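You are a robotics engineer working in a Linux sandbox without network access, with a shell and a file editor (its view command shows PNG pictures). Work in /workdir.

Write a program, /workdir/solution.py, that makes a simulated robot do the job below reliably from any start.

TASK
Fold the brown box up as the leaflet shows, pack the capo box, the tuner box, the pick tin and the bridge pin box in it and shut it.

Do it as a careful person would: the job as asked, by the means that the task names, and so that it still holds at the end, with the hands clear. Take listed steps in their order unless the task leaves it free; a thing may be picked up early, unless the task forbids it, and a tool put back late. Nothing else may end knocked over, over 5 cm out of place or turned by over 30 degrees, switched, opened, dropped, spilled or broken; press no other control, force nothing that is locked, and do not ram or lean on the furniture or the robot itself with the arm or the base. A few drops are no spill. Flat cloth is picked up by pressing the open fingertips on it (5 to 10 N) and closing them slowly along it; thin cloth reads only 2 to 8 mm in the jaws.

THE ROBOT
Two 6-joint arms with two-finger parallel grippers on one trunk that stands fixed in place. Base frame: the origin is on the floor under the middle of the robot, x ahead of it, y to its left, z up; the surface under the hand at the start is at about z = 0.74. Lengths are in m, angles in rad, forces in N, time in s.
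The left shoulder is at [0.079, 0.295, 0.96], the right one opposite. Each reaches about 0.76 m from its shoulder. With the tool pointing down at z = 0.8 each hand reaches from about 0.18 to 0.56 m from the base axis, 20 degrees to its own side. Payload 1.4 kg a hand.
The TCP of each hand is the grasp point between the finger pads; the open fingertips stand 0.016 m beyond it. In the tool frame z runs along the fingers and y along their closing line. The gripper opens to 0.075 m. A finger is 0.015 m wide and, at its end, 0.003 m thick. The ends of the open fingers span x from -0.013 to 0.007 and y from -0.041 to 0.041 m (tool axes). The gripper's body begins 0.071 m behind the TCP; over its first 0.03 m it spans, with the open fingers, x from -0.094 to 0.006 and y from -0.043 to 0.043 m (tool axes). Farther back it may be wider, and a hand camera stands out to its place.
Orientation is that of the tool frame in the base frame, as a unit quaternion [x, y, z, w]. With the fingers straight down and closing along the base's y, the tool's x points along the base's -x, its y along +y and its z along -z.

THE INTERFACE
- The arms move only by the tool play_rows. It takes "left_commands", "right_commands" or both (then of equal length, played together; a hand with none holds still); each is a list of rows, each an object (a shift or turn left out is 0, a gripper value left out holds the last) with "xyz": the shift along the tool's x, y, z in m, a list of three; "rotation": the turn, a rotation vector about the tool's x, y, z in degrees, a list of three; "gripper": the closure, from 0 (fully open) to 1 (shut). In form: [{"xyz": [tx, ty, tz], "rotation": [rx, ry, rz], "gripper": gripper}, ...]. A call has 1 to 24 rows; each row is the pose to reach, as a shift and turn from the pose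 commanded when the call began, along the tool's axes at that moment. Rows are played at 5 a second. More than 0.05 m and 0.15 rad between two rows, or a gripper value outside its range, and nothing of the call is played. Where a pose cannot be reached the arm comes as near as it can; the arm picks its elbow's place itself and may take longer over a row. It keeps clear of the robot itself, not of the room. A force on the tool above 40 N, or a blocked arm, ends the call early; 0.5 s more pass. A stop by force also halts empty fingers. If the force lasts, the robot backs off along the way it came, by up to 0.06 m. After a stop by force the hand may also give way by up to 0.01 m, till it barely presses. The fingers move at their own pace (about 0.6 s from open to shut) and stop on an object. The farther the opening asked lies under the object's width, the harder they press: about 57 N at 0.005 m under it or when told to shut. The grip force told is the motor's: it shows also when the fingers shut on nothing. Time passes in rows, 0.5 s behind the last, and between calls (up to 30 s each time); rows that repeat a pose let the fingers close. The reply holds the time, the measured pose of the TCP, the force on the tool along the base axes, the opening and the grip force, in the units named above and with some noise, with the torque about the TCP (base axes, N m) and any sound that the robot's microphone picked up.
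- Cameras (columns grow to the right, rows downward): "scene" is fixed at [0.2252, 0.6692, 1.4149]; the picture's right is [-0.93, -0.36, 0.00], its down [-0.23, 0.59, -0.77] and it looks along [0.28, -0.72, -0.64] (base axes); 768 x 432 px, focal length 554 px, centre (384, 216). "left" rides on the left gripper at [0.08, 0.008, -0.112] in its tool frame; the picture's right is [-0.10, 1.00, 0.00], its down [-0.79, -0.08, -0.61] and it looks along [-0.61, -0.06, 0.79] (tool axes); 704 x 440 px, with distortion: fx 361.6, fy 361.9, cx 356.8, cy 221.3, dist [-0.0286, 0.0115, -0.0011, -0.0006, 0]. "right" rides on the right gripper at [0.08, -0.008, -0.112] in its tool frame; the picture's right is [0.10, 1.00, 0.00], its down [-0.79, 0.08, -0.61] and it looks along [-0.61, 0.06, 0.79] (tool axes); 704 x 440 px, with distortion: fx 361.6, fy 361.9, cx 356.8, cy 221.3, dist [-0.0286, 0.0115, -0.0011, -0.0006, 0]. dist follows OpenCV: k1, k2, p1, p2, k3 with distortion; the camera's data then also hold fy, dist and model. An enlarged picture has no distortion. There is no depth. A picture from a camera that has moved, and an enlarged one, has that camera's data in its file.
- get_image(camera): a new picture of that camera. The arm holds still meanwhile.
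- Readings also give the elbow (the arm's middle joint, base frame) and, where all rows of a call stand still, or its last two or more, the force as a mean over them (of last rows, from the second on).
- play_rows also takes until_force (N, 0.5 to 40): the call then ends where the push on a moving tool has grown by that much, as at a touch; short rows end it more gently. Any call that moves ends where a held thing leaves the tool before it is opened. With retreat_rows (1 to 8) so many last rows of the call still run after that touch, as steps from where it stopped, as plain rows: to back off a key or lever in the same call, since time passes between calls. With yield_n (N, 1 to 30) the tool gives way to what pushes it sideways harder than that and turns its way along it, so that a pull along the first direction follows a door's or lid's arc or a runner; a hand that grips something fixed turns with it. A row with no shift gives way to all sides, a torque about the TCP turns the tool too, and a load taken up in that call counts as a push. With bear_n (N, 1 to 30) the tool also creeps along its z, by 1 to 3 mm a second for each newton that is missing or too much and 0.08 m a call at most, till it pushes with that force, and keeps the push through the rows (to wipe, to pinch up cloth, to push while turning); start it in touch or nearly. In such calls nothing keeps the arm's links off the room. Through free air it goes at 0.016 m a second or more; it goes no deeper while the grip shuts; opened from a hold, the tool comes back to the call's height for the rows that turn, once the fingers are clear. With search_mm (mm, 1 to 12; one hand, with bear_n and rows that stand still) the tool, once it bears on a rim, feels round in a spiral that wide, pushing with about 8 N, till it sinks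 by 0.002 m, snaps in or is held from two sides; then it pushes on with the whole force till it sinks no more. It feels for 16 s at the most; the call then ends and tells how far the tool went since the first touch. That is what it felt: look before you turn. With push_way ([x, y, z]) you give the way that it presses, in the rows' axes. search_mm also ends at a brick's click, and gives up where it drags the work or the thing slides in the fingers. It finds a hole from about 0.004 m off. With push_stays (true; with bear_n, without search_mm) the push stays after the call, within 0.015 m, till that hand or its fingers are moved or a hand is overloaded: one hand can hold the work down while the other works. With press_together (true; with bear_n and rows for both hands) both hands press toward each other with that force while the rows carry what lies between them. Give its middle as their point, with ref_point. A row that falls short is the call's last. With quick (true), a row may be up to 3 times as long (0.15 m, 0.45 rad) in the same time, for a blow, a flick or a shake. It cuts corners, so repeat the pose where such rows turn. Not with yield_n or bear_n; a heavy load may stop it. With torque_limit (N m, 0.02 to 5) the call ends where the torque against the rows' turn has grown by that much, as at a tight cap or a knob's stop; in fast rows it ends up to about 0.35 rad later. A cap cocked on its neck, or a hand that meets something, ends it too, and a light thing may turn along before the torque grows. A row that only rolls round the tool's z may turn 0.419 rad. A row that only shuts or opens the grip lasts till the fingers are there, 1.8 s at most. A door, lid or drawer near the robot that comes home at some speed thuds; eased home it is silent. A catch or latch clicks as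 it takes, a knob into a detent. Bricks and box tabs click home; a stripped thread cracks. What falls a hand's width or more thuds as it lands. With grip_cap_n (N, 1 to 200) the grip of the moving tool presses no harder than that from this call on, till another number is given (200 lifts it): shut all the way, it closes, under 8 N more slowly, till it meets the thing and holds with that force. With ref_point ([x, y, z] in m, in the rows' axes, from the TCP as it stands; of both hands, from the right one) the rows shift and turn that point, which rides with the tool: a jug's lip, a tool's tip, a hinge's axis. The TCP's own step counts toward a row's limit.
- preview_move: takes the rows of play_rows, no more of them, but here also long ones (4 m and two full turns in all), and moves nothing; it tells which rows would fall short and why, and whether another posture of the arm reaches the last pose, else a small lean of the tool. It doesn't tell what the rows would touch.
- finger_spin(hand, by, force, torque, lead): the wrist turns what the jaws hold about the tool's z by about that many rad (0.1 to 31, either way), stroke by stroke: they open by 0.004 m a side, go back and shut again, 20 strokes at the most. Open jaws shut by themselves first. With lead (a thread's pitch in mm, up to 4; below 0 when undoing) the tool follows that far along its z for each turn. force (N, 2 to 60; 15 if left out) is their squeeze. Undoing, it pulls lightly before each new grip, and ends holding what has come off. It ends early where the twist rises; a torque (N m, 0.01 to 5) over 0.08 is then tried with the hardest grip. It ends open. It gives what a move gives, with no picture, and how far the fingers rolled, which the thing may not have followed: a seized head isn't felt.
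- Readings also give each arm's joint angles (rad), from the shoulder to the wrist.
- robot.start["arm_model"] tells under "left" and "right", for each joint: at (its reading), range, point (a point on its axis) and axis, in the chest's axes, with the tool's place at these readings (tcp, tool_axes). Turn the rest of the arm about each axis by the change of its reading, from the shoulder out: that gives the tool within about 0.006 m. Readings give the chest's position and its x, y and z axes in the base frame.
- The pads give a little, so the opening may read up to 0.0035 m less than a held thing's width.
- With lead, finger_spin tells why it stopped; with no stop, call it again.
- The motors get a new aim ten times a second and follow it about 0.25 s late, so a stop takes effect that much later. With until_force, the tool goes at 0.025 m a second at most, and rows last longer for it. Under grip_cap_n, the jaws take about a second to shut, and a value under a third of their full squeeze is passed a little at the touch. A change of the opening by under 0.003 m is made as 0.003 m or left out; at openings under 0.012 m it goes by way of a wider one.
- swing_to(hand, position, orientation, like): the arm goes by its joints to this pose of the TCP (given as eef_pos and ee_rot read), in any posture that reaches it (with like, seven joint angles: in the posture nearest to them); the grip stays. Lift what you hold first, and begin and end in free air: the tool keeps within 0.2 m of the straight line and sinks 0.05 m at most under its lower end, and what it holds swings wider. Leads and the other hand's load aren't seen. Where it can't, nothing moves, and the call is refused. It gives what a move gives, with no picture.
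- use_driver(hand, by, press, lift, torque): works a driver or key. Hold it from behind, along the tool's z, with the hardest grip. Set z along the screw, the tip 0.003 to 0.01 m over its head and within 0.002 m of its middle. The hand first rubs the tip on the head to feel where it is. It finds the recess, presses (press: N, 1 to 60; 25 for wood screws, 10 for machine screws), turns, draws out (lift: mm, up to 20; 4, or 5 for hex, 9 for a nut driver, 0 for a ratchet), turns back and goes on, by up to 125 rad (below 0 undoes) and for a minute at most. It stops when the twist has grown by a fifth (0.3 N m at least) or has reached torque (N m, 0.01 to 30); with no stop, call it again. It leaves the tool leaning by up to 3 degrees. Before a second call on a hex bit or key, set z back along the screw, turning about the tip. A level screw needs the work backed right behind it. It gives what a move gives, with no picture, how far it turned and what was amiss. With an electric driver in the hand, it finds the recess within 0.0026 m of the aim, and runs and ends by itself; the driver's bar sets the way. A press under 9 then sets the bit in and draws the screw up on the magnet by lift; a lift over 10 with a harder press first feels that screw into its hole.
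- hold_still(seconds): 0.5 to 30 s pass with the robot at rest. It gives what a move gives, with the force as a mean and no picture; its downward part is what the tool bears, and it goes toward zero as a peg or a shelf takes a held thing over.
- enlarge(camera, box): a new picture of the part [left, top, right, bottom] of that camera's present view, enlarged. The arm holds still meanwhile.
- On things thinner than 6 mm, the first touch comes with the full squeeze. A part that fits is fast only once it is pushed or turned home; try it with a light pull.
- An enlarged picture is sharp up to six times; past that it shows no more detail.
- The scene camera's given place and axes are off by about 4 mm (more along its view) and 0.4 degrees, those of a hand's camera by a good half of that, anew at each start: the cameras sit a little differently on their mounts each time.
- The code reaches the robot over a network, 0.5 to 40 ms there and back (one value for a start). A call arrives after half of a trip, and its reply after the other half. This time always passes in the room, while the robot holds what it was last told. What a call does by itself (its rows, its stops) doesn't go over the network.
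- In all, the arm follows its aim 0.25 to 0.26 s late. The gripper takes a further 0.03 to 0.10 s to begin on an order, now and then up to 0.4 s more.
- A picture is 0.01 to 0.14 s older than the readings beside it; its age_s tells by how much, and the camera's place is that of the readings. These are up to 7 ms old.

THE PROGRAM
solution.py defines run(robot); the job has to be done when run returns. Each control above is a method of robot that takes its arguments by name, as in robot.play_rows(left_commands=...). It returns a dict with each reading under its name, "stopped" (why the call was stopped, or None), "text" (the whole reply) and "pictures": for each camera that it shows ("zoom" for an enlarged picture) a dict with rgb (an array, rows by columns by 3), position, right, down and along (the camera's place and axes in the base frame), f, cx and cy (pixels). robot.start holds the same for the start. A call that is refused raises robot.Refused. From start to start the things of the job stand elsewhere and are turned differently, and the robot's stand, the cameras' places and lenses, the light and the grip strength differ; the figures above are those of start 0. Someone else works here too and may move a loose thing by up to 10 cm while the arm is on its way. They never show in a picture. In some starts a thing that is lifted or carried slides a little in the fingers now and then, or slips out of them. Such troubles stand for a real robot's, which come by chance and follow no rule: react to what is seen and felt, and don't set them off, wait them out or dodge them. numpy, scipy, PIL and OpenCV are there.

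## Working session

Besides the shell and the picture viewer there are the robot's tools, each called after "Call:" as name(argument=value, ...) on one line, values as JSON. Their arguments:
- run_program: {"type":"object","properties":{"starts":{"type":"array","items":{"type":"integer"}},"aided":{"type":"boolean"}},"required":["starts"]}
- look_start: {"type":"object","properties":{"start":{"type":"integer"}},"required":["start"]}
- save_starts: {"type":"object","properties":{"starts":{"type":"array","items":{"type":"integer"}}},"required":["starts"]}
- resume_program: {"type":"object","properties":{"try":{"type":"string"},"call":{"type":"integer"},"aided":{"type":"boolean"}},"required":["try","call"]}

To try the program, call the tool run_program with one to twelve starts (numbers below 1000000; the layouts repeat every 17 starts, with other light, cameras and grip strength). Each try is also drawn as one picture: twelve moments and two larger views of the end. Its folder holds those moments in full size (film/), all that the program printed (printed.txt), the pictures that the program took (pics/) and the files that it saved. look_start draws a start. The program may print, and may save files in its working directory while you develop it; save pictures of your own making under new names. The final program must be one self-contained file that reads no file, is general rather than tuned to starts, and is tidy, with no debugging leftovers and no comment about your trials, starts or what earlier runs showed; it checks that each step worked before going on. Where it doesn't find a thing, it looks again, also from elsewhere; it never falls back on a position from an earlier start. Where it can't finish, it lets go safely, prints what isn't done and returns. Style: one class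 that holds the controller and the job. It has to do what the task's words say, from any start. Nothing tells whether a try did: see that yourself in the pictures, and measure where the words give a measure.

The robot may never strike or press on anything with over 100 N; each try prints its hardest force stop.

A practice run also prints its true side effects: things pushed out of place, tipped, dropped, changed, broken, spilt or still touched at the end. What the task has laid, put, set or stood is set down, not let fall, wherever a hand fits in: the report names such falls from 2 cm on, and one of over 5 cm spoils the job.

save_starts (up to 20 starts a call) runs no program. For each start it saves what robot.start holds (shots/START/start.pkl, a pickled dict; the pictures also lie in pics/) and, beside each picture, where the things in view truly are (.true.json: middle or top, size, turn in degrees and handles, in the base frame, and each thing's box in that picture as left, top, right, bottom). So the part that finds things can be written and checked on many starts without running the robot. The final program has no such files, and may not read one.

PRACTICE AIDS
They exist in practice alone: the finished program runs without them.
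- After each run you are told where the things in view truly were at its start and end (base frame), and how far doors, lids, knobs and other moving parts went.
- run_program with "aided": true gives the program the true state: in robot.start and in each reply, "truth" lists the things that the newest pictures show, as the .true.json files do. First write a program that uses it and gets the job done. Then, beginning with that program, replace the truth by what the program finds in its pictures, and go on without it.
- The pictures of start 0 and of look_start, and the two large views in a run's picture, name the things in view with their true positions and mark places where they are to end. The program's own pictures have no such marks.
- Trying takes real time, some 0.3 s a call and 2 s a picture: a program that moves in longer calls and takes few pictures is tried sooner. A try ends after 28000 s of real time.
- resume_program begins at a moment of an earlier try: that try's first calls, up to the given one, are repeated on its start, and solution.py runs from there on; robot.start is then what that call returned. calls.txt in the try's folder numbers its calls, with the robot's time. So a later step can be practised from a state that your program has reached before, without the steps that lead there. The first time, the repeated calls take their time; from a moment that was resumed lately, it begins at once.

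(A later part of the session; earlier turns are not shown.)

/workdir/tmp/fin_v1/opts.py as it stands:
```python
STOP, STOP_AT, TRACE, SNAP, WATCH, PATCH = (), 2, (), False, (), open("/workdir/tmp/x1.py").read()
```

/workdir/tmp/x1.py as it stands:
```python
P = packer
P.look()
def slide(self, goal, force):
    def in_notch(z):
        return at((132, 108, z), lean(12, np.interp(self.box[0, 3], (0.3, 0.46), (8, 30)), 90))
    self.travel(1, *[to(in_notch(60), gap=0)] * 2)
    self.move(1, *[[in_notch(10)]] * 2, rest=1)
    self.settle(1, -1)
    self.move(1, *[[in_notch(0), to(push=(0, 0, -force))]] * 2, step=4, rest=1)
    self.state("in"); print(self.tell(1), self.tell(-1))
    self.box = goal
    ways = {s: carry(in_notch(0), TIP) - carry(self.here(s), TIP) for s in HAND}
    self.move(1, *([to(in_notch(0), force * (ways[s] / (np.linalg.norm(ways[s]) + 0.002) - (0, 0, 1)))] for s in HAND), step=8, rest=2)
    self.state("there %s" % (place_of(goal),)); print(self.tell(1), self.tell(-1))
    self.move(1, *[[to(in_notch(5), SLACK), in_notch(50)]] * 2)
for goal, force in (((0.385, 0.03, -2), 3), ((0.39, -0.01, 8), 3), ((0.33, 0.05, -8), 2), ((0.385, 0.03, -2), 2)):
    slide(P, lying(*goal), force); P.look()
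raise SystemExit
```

```bash
cd /workdir; wc -l fin/*.py; cat tools/build.sh; cat fin/opts.py; cat fin/1geo.py
```

```text
  498 fin/1geo.py
  105 fin/2poses.py
  833 fin/3class.py
  161 fin/9dev.py
    2 fin/opts.py
 1599 total
#!/bin/sh
# build.sh [dev]: the final program, or with the development wrapper
cd /workdir; cat fin/1geo.py fin/2poses.py fin/3class.py > solution.py
for f in "$@"; do cat fin/$f.py >> solution.py; done
python3 -m py_compile solution.py
STOP, STOP_AT, TRACE, SNAP, WATCH, PATCH = {'the front': 2, 'the right': 2, 'the left': 2, 'placing': 2, 'the tabs': 1, 'the lid': 1, 'placing the tray': 1}, 1, ('the front',), False, ('front', 'top', 'inner'), ''
QUIET=True
"""Folds the brown mailer box as its leaflet shows, packs the four small things into it and shuts it.

The arms are first calibrated on the flat blank. After every step both hand cameras look at the box,
and a model of its fifteen panels is fitted to the pictures; that tells where the box is and what is
left to do.

Box frame: u runs from the front wall to the lid, v to the left, z up from the table. Spots on the box
are given in mm, poses in m, folds in degrees. Moves are written for the left hand (s = 1) and are
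mirrored for the right one (s = -1).
"""
from contextlib import suppress

import cv2
import numpy as np
from scipy.ndimage import map_coordinates
from scipy.optimize import least_squares
from scipy.spatial.transform import Rotation

# ---------------------------------------------------------------------------------------- the robot
HAND = {1: "left", -1: "right"}
TABLE = 0.74
BODY = 0.166  # how far ahead the robot's body hangs over the table
TOUCH = TABLE + 0.0016  # where a fingertip seems to be that presses lightly on the blank
DOWN = np.diag([-1.0, 1.0, -1.0])
MIRROR = np.diag([1.0, -1.0, 1.0, 1.0])
LIMITS = np.array([(-2.583, 3.019), (-1.536, 2.059), (0.035, 3.054), (-1.536, 1.536), (0.035, 3.107), (-2.059, 2.059)])
# The soft joints: stiffness (N m/rad), friction and sag (a fixed part and a part per N m), play and flex (per N m).
GAIN = np.array([80.0, 80, 80, 10, 10, 10])
STICK = np.radians([(0.26, 0.33, 0.75, 0.57, 0.55, 0.62), (0, 0.09, 0, 0.3, 0.9, 0)])
SAG = np.radians([(0.05, 0.15, -0.08, -0.1, 0.05, 0.05), (0, -0.03, 0, 0, -0.4, 0)])
PLAY = np.radians([0.17, 0.06, 0.02, 0.05, 0.04, 0.03])
FLEX = np.radians([0, 0.1, 0.05, 0.5, 0.4, 0])
MASSES = ((1.47, (0, 0, 0.13)), (0.98, (0.12, 0, 0.05)), (0.47, (0.03, 0, -0.05)), (0.4, (0, 0, 0)), (0.7, (-0.04, 0, -0.09)))
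STRAIN = 0.112  # the farthest that a command may lie beyond the tool, lest the arm count as blocked
OPEN = 75
TIP = np.array([0.0005, 0, 0.015])
CORNER = np.array([0.006, 0, 0.015])
SLACK = (0, 0, 0)
# A finger from tip to root (mm): the tool's z, the x of its far edge, its thickness.
FINGER = np.array([(15, -5, 2.5), (-12, -29, 6), (-33, -52, 14), (-44, -72, 20), (-52, -94, 24), (-62, -94, 24)])
# Capsules round an arm (mm): link, both ends, radius, and whether it rides on the fingers.
SHELL = ((4, (3, 1, 12), (0, 12, -52), 8, 1), (4, (-3, 1, 12), (-88, 12, -52), 8, 1), (4, (2, 12, -62), (-90, 12, -62), 14, 1),
         (4, (-44, -22, -80), (-44, 22, -80), 26, 0), (4, (-44, 0, -95), (-44, 0, -170), 32, 0),
         (4, (-44, 0, -123), (80, 0, -121), 9, 0), (4, (86, 0, -119), (88, 0, -122), 22, 0),
         (2, (-8, 0, 0), (9, 0, -60), 46, 0), (2, (6, 0, -50), (68, 0, -77), 37, 0), (1, (0, 0, 60), (250, 0, 62), 42, 0))
# Views for the calibration: the spot looked at (mm from the middle of the work place) and the hand's lean.
CALIBRATION = ((0, 20, 8, 8, 20), (40, 0, 45, 12, 0), (0, 0, 25, 10, -45), (-40, 30, 5, 30, 0), (-20, 20, 15, 35, 85),
               (40, 20, 6, 12, 115), (0, 0, 32, -3, 85), (60, 30, 38, 20, 45))

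# ------------------------------------------------------------------------------------------ the box
HALF = 1.4  # half the card's thickness; the creases lie at that depth
# Panel: its parent, a point and the axis of their crease, its outline on the flat blank (left half, or left one of a pair).
PANELS = {
    "floor": (None, None, None, [(-69.1, 0), (-69.1, 86.5), (69, 86.5), (69, 0)]),
    "front": ("floor", (-69.1, 0), (0, 1), [(-69.1, 0), (-69.1, 86.6), (-114.1, 86.6), (-114.1, 0)]),
    "top": ("front", (-114.1, 0), (0, 1), [(-114.1, 0), (-114.1, 82.6), (-120.9, 82.6), (-120.9, 0)]),
    "inner": ("top", (-120.9, 0), (0, 1), [(-120.9, 0), (-120.9, 82.6), (-162.3, 79.7), (-162.3, 64.5), (-165.2, 63),
                                           (-165.2, 31), (-162.3, 29), (-162.3, 0)]),
    "back": ("floor", (69, 0), (0, -1), [(69, 0), (69, 85.2), (114, 85.2), (114, 0)]),
    "lid": ("back", (114, 0), (0, -1), [(114, 0), (114, 81.8), (240, 81.8), (240, 0)]),
    "tuck": ("lid", (240, 0), (0, -1), [(240, 0), (240, 76.1), (276, 63.8), (276, 0)]),
    "side": ("floor", (0, 86.5), (1, 0), [(-65.7, 86.5), (-65.7, 130), (65.7, 130), (65.7, 86.5)]),
    "fear": ("side", (-65.7, 0), (0, 1), [(-65.7, 88.7), (-123.3, 88.7), (-123.3, 118.2), (-103.5, 128.1), (-65.7, 128.1)]),
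    "bear": ("side", (65.7, 0), (0, -1), [(65.7, 88.7), (117.1, 88.7), (117.1, 118.2), (97.3, 128.1), (65.7, 128.1)]),
    "wing": ("lid", (0, 81.8), (1, 0), [(119.7, 81.8), (121.4, 87.5), (126, 94.1), (134.3, 101.9), (145.7, 109.7),
                                        (159.2, 116.9), (219.2, 116.9), (233, 81.8)]),
}
PARTS = [(name, s) for name, panel in PANELS.items() for s in ((1, -1) if panel[3][0][1] else (0,))]
CREASES = PARTS[1:]
ROLLING = 0.405  # the least x of the box that leaves a hand room before its front wall
# Least and greatest x, y and yaw at which the arms work best on the flat blank, and on the tray's lid.
STATIONS = (((0.39, -0.04, -4), (0.405, 0.04, 4)), ((0.376, -0.03, -1), (0.384, 0.03, 1)))
# Thing: its size, the direction of its hue against the mat's (degrees) and the least strength of that hue, its row in the box.
ROWS = FORE, AFT = -26, 23
THINGS = {"capo box": ((72, 36, 18), 0, 0.32, FORE), "tuner box": ((62, 40, 18), 115, 0.28, AFT),
          "pick tin": ((55, 40, 16), 287, 0.5, AFT), "bridge pin box": ((50, 36, 16), 217, 0.2, FORE)}


# ----------------------------------------------------------------------------------------- geometry
def turn(vector):
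    return cv2.Rodrigues(np.array(vector, float))[0]


def rot(axis, deg):
    return turn(np.radians(deg) * np.eye(3)["xyz".index(axis)])


def rotvec(r):
    return Rotation.from_matrix(r).as_rotvec()


def pose(p=(0, 0, 0), r=np.eye(3)):
    t = np.eye(4)
    t[:3, :3], t[:3, 3] = r, p
    return t


def inv(t):
    return pose(-t[:3, :3].T @ t[:3, 3], t[:3, :3].T)


def carry(t, points):
    return np.asarray(points, float) @ t[:3, :3].T + t[:3, 3]


def nudged(t, step):
    return t @ pose(step[:3], turn(step[3:6]))


def between(a, b):
    """Shift and turn from one pose to another, along the first one's axes."""
    d = inv(a) @ b
    return np.r_[d[:3, 3], rotvec(d[:3, :3])]


def blend(a, b, share):
    return nudged(a, share * between(a, b))


def lying(x, y, yaw):
    return pose((x, y, TABLE), rot("z", yaw))


def place_of(t):
    return np.array([t[0, 3], t[1, 3], np.degrees(np.arctan2(t[1, 0], t[0, 0]))])


def mirrored(s, t):
    return MIRROR @ t @ MIRROR if s < 0 else t


def lean(side=0, front=0, spin=0):
    """Axes of a left hand that leans to its own side and to the front; spin 90 turns its camera to its own side."""
    return rot("y", -front) @ rot("x", -side) @ rot("z", -spin) @ DOWN


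def at(spot, axes, point=TIP):
    """The tool pose with these axes that puts a point of the tool on a spot (mm)."""
    return pose(np.array(spot) / 1000 - axes @ point, axes)


def moved(t, u=0, v=0, z=0):
    return pose(np.array([u, v, z]) / 1000) @ t


def drawn_back(t, mm):
    return t @ pose((0, 0, -mm / 1000))


def viewing(spot, axes, mm):
    """The tool pose with these axes whose camera sees a spot from that far, clear of the fingers."""
    return at(spot, axes, (0.08, 0.008, -0.112) + rot("y", -22)[:, 2] * mm / 1000)


def to(goal=None, push=None, gap=None):
    """A way point: pose, push (N, then N m) and opening (mm); what is left out stays as it was."""
    return goal, push, gap


def links(s, q):
    """Frames of upper arm, forearm, wrist, palm and tool for an arm's six joint angles."""
    d = np.degrees(q)
    upper = pose((0.06, 0.3 * s, 0.96), rot("z", -s * d[0])) @ pose((0.02, 0, 0), rot("y", d[1]))
    fore = upper @ pose((0, 0, 0.264), rot("y", d[2] - 90))
    wrist = fore @ pose((0.245, 0, 0.06), rot("y", d[3] - 90))
    palm = wrist @ pose((0, 0, -0.074), rot("x", s * (d[4] - 90)))
    return upper, fore, wrist, palm, palm @ pose(r=rot("z", s * d[5])) @ pose((-0.044, 0, -0.1663), DOWN)


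def corrected(s, q, errors):
    """The tool's pose for joint angles, given the errors of the joints and of the shoulder's place."""
    return pose(errors[12:]) @ links(s, q + errors[:6])[-1]


def joints_for(s, t):
    """Joint angles for a tool pose, and their least margin (rad) to a limit; below 0 it is out of reach."""
    w = carry(t, (-0.044, 0, -0.1663)) - (0.06, 0.3 * s, 0.96)
    bearing = np.arctan2(w[1], w[0])
    m = rot("z", -np.degrees(bearing)) @ t[:3, :3] @ DOWN
    pitch, yaw, roll = np.arctan2(m[0, 2], m[2, 2]), -np.arcsin(np.clip(m[1, 2], -1, 1)), np.arctan2(m[1, 0], m[1, 1])
    x, z = np.hypot(w[0], w[1]) - 0.02 + 0.074 * np.sin(pitch), w[2] + 0.074 * np.cos(pitch)
    a, b, span = 0.264, np.hypot(0.245, 0.06), np.hypot(x, z)
    bend = np.arccos(np.clip((span ** 2 - a * a - b * b) / (2 * a * b), -1, 1))
    shoulder = np.arctan2(x, z) - np.arctan2(b * np.sin(bend), a + b * np.cos(bend))
    elbow = bend + np.arctan2(0.06, 0.245)
    q = np.array([-s * bearing, shoulder, elbow, pitch + np.pi - shoulder - elbow, np.pi / 2 + s * yaw, s * roll])
    return q, min((q - LIMITS[:, 0]).min(), (LIMITS[:, 1] - q).min(), 5 * (a + b - 0.012 - span))


def within(s, q):
    """The tool pose at these joint angles, cut to what the arm can take."""
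    return links(s, np.clip(q, LIMITS[:, 0] + (0.01, 0.01, 0.55, 0.01, 0.05, 0.01), LIMITS[:, 1] - 0.01))[-1]


def torques(s, q, push=np.zeros(6)):
    """Joint torques of the arm's own weight, and those that make a force and moment at the fingertips."""
    frames = upper, fore, wrist, palm, tool = links(s, q)
    points = np.array([(0.06, 0.3 * s, 0.96), upper[:3, 3], fore[:3, 3], wrist[:3, 3], palm[:3, 3], palm[:3, 3]])
    axes = np.array([(0, 0, -s), upper[:3, 1], upper[:3, 1], upper[:3, 1], s * palm[:3, 0], s * palm[:3, 2]])
    weight = np.zeros(6)
    for i, (frame, (mass, middle)) in enumerate(zip(frames, MASSES)):
        arm = carry(frame, middle) - points
        weight[:i + 2] -= 9.81 * mass * (axes[:, 0] * arm[:, 1] - axes[:, 1] * arm[:, 0])[:i + 2]
    return weight, np.cross(axes, carry(tool, TIP) - points) @ push[:3] + axes @ push[3:]


def finger_points(gap, which=(1, -1)):
    """Points along the fingers' edges, in the tool frame."""
    z = np.r_[np.arange(15, -33, -1.0), np.arange(-33, -63, -3.0)]
    far, thick = (np.interp(-z, -FINGER[:, 0], FINGER[:, k]) for k in (1, 2))
    return np.vstack([np.column_stack([x + 0 * z, side * (gap / 2 + depth), z])
                      for side in which for x in (6, far, (6 + far) / 2) for depth in (0 * z, thick)]) / 1000


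def hand_points(gap):
    """Points on the fingers, the gripper's body and the camera."""
    body = [(x, y, -75) for x in range(-94, 7, 20) for y in (-43, 0, 43)]
    camera = [(x, y, -112 + z) for x in (30, 65, 105) for y in (-22, 22) for z in (-20, 8)]
    return np.vstack([finger_points(gap)[::4], np.array(body + camera) / 1000])


def shell(s, q, gap):
    """Ends and radii of the capsules round an arm."""
    frames = links(s, q)
    parts = [(carry(frames[link], (np.array([a, b]) + (0, rides * gap / 2, 0)) * (1, side, 1) / 1000), radius / 1000)
             for link, a, b, radius, rides in SHELL for side in (1, -1)[:1 + rides]]
    return np.array([part[0] for part in parts]), np.array([part[1] for part in parts])


def folded(name, folds):
    """Carries the flat blank's points of a (left) panel to their place at these folds."""
    parent, point, axis, _ = PANELS[name]
    if parent is None:
        return np.eye(4)
    p, r = np.array([*point, HALF]) / 1000, turn(np.radians(folds.get(name, 0)) * np.array([*axis, 0]))
    return folded(parent, folds) @ pose(p - r @ p, r)


def outline(name):
    points = np.array(PANELS[name][3], float)
    return points if points[0, 1] else np.vstack([points[1:-1], points[-2:0:-1] * (1, -1)])


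def inside(polygon, points):
    a, b, x, y = polygon, np.roll(polygon, -1, 0), points[:, :1], points[:, 1:2]
    edge = a[:, 0] + (y - a[:, 1]) * (b[:, 0] - a[:, 0]) / (b[:, 1] - a[:, 1] + 1e-12)
    return (((a[:, 1] > y) != (b[:, 1] > y)) & (x < edge)).sum(1) % 2 == 1


def standoff(name, folds, points):
    """How far (mm) the nearest of these points stands off a panel's outer face."""
    local = carry(inv(folded(name, folds)), points) * 1000
    return -local[inside(outline(name), local), 2].max(initial=-99)


def against(name, folds, spot, axes, gap=0.0, finger=0, clear=0.0):
    """The tool pose with a fingertip over a spot of a panel, and that finger just touching the panel's outer face."""
    frame = folded(name, folds)
    t = frame @ at((*spot, 0), frame[:3, :3].T @ axes, TIP + (0, finger * (gap / 2 + 1) / 1000, 0))
    off = standoff(name, folds, carry(t, finger_points(gap, (finger,) if finger else (1, -1))))
    return moved(t, *frame[:3, 2] * (min(off, 0) - clear))


def inward(name, folds):
    """The way (box frame) in which a push folds a panel further."""
    return folded(name, folds)[:3, 2]


def panel_frames(box, folds):
    """Frames of all panels, from the box's pose and the angles of its creases."""
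    sides = {s: {name: angle for (name, side), angle in folds.items() if side in (0, s)} for s in (1, 0, -1)}
    return [box @ (MIRROR if s < 0 else np.eye(4)) @ folded(name, sides[s]) for name, s in PARTS]


def rim(name):
    """Points round a panel's edge (m) and the outward directions there."""
    corners, points, ways = outline(name), [], []
    for a, b in zip(corners, np.roll(corners, -1, 0)):
        length = np.linalg.norm(b - a)
        way = np.array([a[1] - b[1], b[0] - a[0]]) / length
        way *= -1 if inside(corners, ((a + b) / 2 + 0.2 * way)[None])[0] else 1
        for share in np.arange(2.5, length - 2, 4) / length:
            points.append((*(a + share * (b - a)), HALF))
            ways.append((*way, 0))
    return np.array(points) / 1000, np.array(ways)


OUTLINES = [outline(name) for name, _ in PARTS]
CORNERS = [np.column_stack([corners, np.full(len(corners), HALF)]) / 1000 for corners in OUTLINES]
RIMS = [rim(name) for name, _ in PARTS]


# ----------------------------------------------------------------------------------------- pictures
def camera_pose(picture):
    u, _, v = np.linalg.svd(np.column_stack([picture[axis] for axis in ("right", "down", "along")]))
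    return pose(picture["position"], u @ v)


def pixels(view, points):
    local = carry(inv(view["pose"]), points)
    return local[..., :2] / np.maximum(local[..., 2:], 0.01) * view["focal"] + view["centre"]


def rays(view, spots):
    return np.column_stack([(spots - view["centre"]) / view["focal"], np.ones(len(spots))]) @ view["pose"][:3, :3].T


def sample(image, spots):
    return map_coordinates(image, [spots[..., 1], spots[..., 0]], order=1)


def fill(mask, spots, value=1):
    cv2.fillPoly(mask, [np.round(np.clip(spots, -4000, 4000) * 8).astype(np.int32)], value, shift=3)


def hull(spots):
    return cv2.convexHull(spots.astype(np.float32))[:, 0]


def view_of(picture, where):
    """A picture without distortion, its colours told against the green mat's, and how like card each pixel is."""
    focal, centre = np.array([picture["f"], picture.get("fy") or picture["f"]]), np.array([picture["cx"], picture["cy"]])
    rgb = np.asarray(picture["rgb"], np.float32)
    if picture.get("dist") is not None:
        rgb = cv2.undistort(rgb, np.vstack([np.column_stack([np.diag(focal), centre]), (0, 0, 1)]), np.array(picture["dist"]))
    rgb = cv2.GaussianBlur(rgb, (0, 0), 0.8) + 4
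    hue, light = np.log(rgb[..., ::2] / rgb[..., 1:2]), rgb.mean(2)
    mat = (hue.mean(2) < -0.075) & (hue.mean(2) > -0.2) & (abs(hue[..., 0] + 0.08) < 0.13) & (light > 60)
    green = np.median(hue[mat], 0) if mat.sum() > 2000 else np.array([-0.1, -0.12])
    hue -= green
    depth = np.clip((hue - (0.24, -0.12)) @ (0.16, -0.26) / 0.093, 0, 1)
    off = np.linalg.norm(hue - (0.24, -0.12) - depth[..., None] * (0.16, -0.26), axis=2)
    card = np.clip((0.12 - off) / 0.05, -1, 1) * (light > 38)
    bare = (np.linalg.norm(hue, axis=2) < 0.1) & (light > 0.4 * np.median(light))
    other = cv2.morphologyEx(np.float32(~bare & (card < 0)), cv2.MORPH_OPEN, np.ones((5, 5)))
    return dict(pose=where, focal=focal, centre=centre, hue=hue, white=-green @ (1, 1j), light=light, card=np.float32(card), bare=np.float32(bare),
                other=other, free=np.ones_like(light))


def cluttered(views, points):
    """Which points may lie in something other than the box: one picture shows such a thing there, and none the bare mat."""
    bare, other = (np.any([sample(view[kind], pixels(view, points)) > 0.5 for view in views], 0) for kind in ("bare", "other"))
    return other & ~bare


def hits(frames, origin, ways):
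    """How far along each ray every panel is met."""
    found = np.full((len(frames), len(ways)), np.inf)
    for k, (frame, corners) in enumerate(zip(frames, OUTLINES)):
        start, way = carry(inv(frame), origin) * 1000, ways @ frame[:3, :3] * 1000
        far = (HALF - start[2]) / (way[:, 2] + 1e-9)
        met = (far > 0) & inside(corners + 0.4 * np.sign(corners - corners.mean(0)), start + far[:, None] * way)
        found[k, met] = far[met]
    return found


def covered(views, frames):
    """How well the panels' shadows in the pictures cover the card and nothing else."""
    corners, total = [carry(frame, points) for frame, points in zip(frames, CORNERS)], 0
    for view in views:
        card = view["card"][::2, ::2]
        mask = np.zeros(card.shape, np.uint8)
        for spots in np.split(pixels(view, np.vstack(corners)) / 2, np.cumsum([len(c) for c in corners])[:-1]):
            fill(mask, spots)
        total += cv2.sumElems(cv2.multiply(card, mask, dtype=cv2.CV_32F))[0]
    return total


def contour(view, frames, reach):
    """The model's outline in a picture: panel and place of each point, its normal, and where card ends near it (else nan)."""
    owner = np.concatenate([np.full(len(points), k) for k, (points, _) in enumerate(RIMS)])
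    local, ways = (np.vstack(part) for part in zip(*RIMS))
    axes, origins = np.array(frames)[owner, :3, :3], np.array(frames)[owner, :3, 3]

    def seen(points):
        return pixels(view, np.einsum("nij,nj->ni", axes, points) + origins)
    middle = seen(local)
    along = seen(local + np.cross(ways, (0, 0, 0.001))) - middle
    normal = along[:, ::-1] * (1, -1) / np.linalg.norm(along, axis=1)[:, None]
    normal *= np.sign(((seen(local + 0.001 * ways) - middle) * normal).sum(1))[:, None]
    local[:, 2] += np.sign(((seen(local + (0, 0, 0.001)) - middle) * normal).sum(1)) * HALF / 1000
    spots = seen(local)
    keep = np.all([sample(view["free"], spots + d * normal) > 0.99 for d in (-4, 0, 4)], 0)
    for d in (1.5, 4):
        keep &= np.isinf(hits(frames, view["pose"][:3, 3], rays(view, spots + d * normal)).min(0))
    owner, local, spots, normal = owner[keep], local[keep], spots[keep], normal[keep]
    steps = np.arange(-reach - 3, reach + 3.1, 0.5)
    line = spots[:, None] + steps[:, None] * normal[:, None]
    red, card, steps = sample(view["hue"][..., 0], line), sample(view["card"], line), steps[6:-6]
    drop = (red[:, 4:-8] - red[:, 8:-4]) * (card[:, :-12] > -0.5) * (card[:, 12:] < 0)
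    best = np.argmax(drop * np.exp(-0.5 * (steps / reach) ** 2), 1)
    near = np.maximum(drop, 0) ** 2 * (abs(steps - steps[best, None]) < 1.6)
    shift = np.where(near.max(1, initial=0) > 0.07 ** 2, near @ steps / (near.sum(1) + 1e-9), np.nan)
    return owner, local, normal, spots + shift[:, None] * normal


def misses(view, frames, marks):
    """How far (pixels) the model's outline points lie off the edges that were found for them."""
    owner, local, normal, found = marks
    frames = np.array(frames)[owner]
    return ((pixels(view, np.einsum("nij,nj->ni", frames[:, :3, :3], local) + frames[:, :3, 3]) - found) * normal).sum(1)


def fitted(model, start, spread, reaches):
    """Fits the numbers of a model (they give views and panel frames) to the edges.

    Gives the numbers, their inverse covariance in units of the spread, and each panel's share of outline found."""
    x = np.zeros(len(start))
    for reach in reaches:
        views, frames = model(start + x * spread)
        marks = [contour(view, frames, reach) for view in views]

        def errors(numbers):
            views, frames = model(start + numbers * spread)
            return np.concatenate([misses(view, frames, mark) for view, mark in zip(views, marks)])
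        error = errors(x)
        found = np.isfinite(error)
        slope = np.column_stack([errors(x + 0.01 * e) - error for e in np.eye(len(x))])[found] / 0.01
        error, step = error[found], np.zeros(len(x))
        for _ in range(6):
            weight = 1 / (max(0.6, reach / 5) ** 2 + (error + slope @ step) ** 2) / 2
            sureness = (slope.T * weight) @ slope + np.eye(len(x))
            step = -np.linalg.solve(sureness, slope.T @ (weight * error) + x)
        x += step
    owner, good = np.concatenate([mark[0] for mark in marks]), abs(np.nan_to_num(errors(x), nan=9)) < 1.5
    return start + x * spread, sureness, [np.bincount(owner, share, len(PARTS)) for share in (good, None)]


def find_blank(view):
    """Where the flat blank lies by one picture: x, y, yaw, and the share of it that is seen to match."""
    cell, best = 0.004, (0.4, 0, 0, -1)
    x, y = np.meshgrid(np.arange(-0.15, 1.0, cell), np.arange(-0.65, 0.65, cell), indexing="ij")
    table = sample(view["card"], pixels(view, np.dstack([x, y, np.full_like(x, TABLE + 0.003)])))
    for yaw in np.arange(-44, 45, 2):
        shape = np.zeros((161, 161), np.uint8)
        for frame, corners in zip(panel_frames(lying(0, 0, yaw), {}), CORNERS):
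            fill(shape, carry(frame, corners)[:, 1::-1] / cell + 80)
        score = cv2.matchTemplate(table, 2 * shape.astype(np.float32) - cv2.dilate(shape, np.ones((13, 13))), cv2.TM_CCORR)
        i, j = np.unravel_index(score.argmax(), score.shape)
        if score[i, j] / shape.sum() > best[3]:
            best = (x[i + 80, 0], y[0, j + 80], yaw, score[i, j] / shape.sum())
    return best


def searched(score, start, steps, ranges):
    """The numbers that score best: each is tried over its range, if it has one, and in ever finer steps."""
    best, top = np.array(start, float), score(start)
    for fineness in (1, 1, 0.4, 0.4, 0.15):
        for k, step in enumerate(steps):
            for values in (ranges[k] * (fineness == 1), best[k] + fineness * step * np.array([-2, -1, 1, 2] if step else [])):
                for value in values:
                    trial = np.r_[best[:k], value, best[k + 1:]]
                    gain = score(trial) - top
                    if gain > 0:
                        best, top = trial, top + gain
    return best


def block(place, size):
    return carry(place, [np.multiply(size, (x, y, z)) / 1000 for x in (-0.5, 0.5) for y in (-0.5, 0.5) for z in (0, 1)])


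def patches(view, name):
    """Outlines of the patches in a thing's colour: as it is, and as glare fades it toward white."""
    _, shade, strength, _ = THINGS[name]
    hue, way = view["hue"] @ (1, 1j), np.exp(1j * np.radians(shade))
    colour, white = hue / way, view["white"]
    pure = (colour.real > strength) & (abs(colour.imag) < 0.36 * colour.real)
    faded = (hue - white) * abs(2 * strength * way - white) / (2 * strength * way - white)
    faded = (faded.real > -0.05) & (abs(faded.imag) < 0.06 + 0.25 * faded.real) & (abs(hue) > 0.11)
    for mask in (pure, pure | faded):
        mask = np.uint8(mask & (view["light"] > 12) & (view["free"] > 0))
        mask = cv2.morphologyEx(cv2.morphologyEx(mask, cv2.MORPH_CLOSE, np.ones((3, 3))), cv2.MORPH_OPEN, np.ones((3, 3)))
        for patch in cv2.findContours(mask, cv2.RETR_EXTERNAL, cv2.CHAIN_APPROX_SIMPLE)[0]:
            x, y, width, height = cv2.boundingRect(patch)
            if pure[y:y + height, x:x + width].mean() > 0.05:
                yield hull(patch[:, 0])


def find_thing(view, name):
    """The patch of a picture that is most like a thing: its misfit (mm), its pose, and its size as it lies."""
    length, width, height = THINGS[name][0]
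    ways = np.array([(np.cos(a), np.sin(a)) for a in np.linspace(0, 2 * np.pi, 32, endpoint=False)]).T
    eye, best = view["pose"][:3, 3], (np.inf, None, None)
    for spots in patches(view, name):
        ray = rays(view, (spots.min(0) + spots.max(0))[None] / 2)[0]
        far = (TABLE + 0.01 - eye[2]) / ray[2]
        middle, mm = eye + far * ray, 1000 * far / view["focal"][0]
        if not (far > 0 and 0.1 < middle[0] < 0.8 and abs(middle[1]) < 0.6 and 400 < cv2.contourArea(spots) * mm ** 2 < 6000):
            continue
        for size, doubt in (((length, width, height), 0), ((length, height, width), 0.6)):
            def errors(x):
                over = (spots @ ways).max(0) - (pixels(view, block(lying(*x), size)) @ ways).max(0)
                return (over - np.clip(over.mean(), -1, 2)) * mm
            for yaw in (0, 60, 120):
                fit = least_squares(errors, (*middle[:2], yaw), x_scale=(0.001, 0.001, 2), method="lm", max_nfev=60)
                best = min(best, (doubt + np.sqrt(np.mean(fit.fun ** 2)), lying(*fit.x), size), key=lambda match: match[0])
    return best
```

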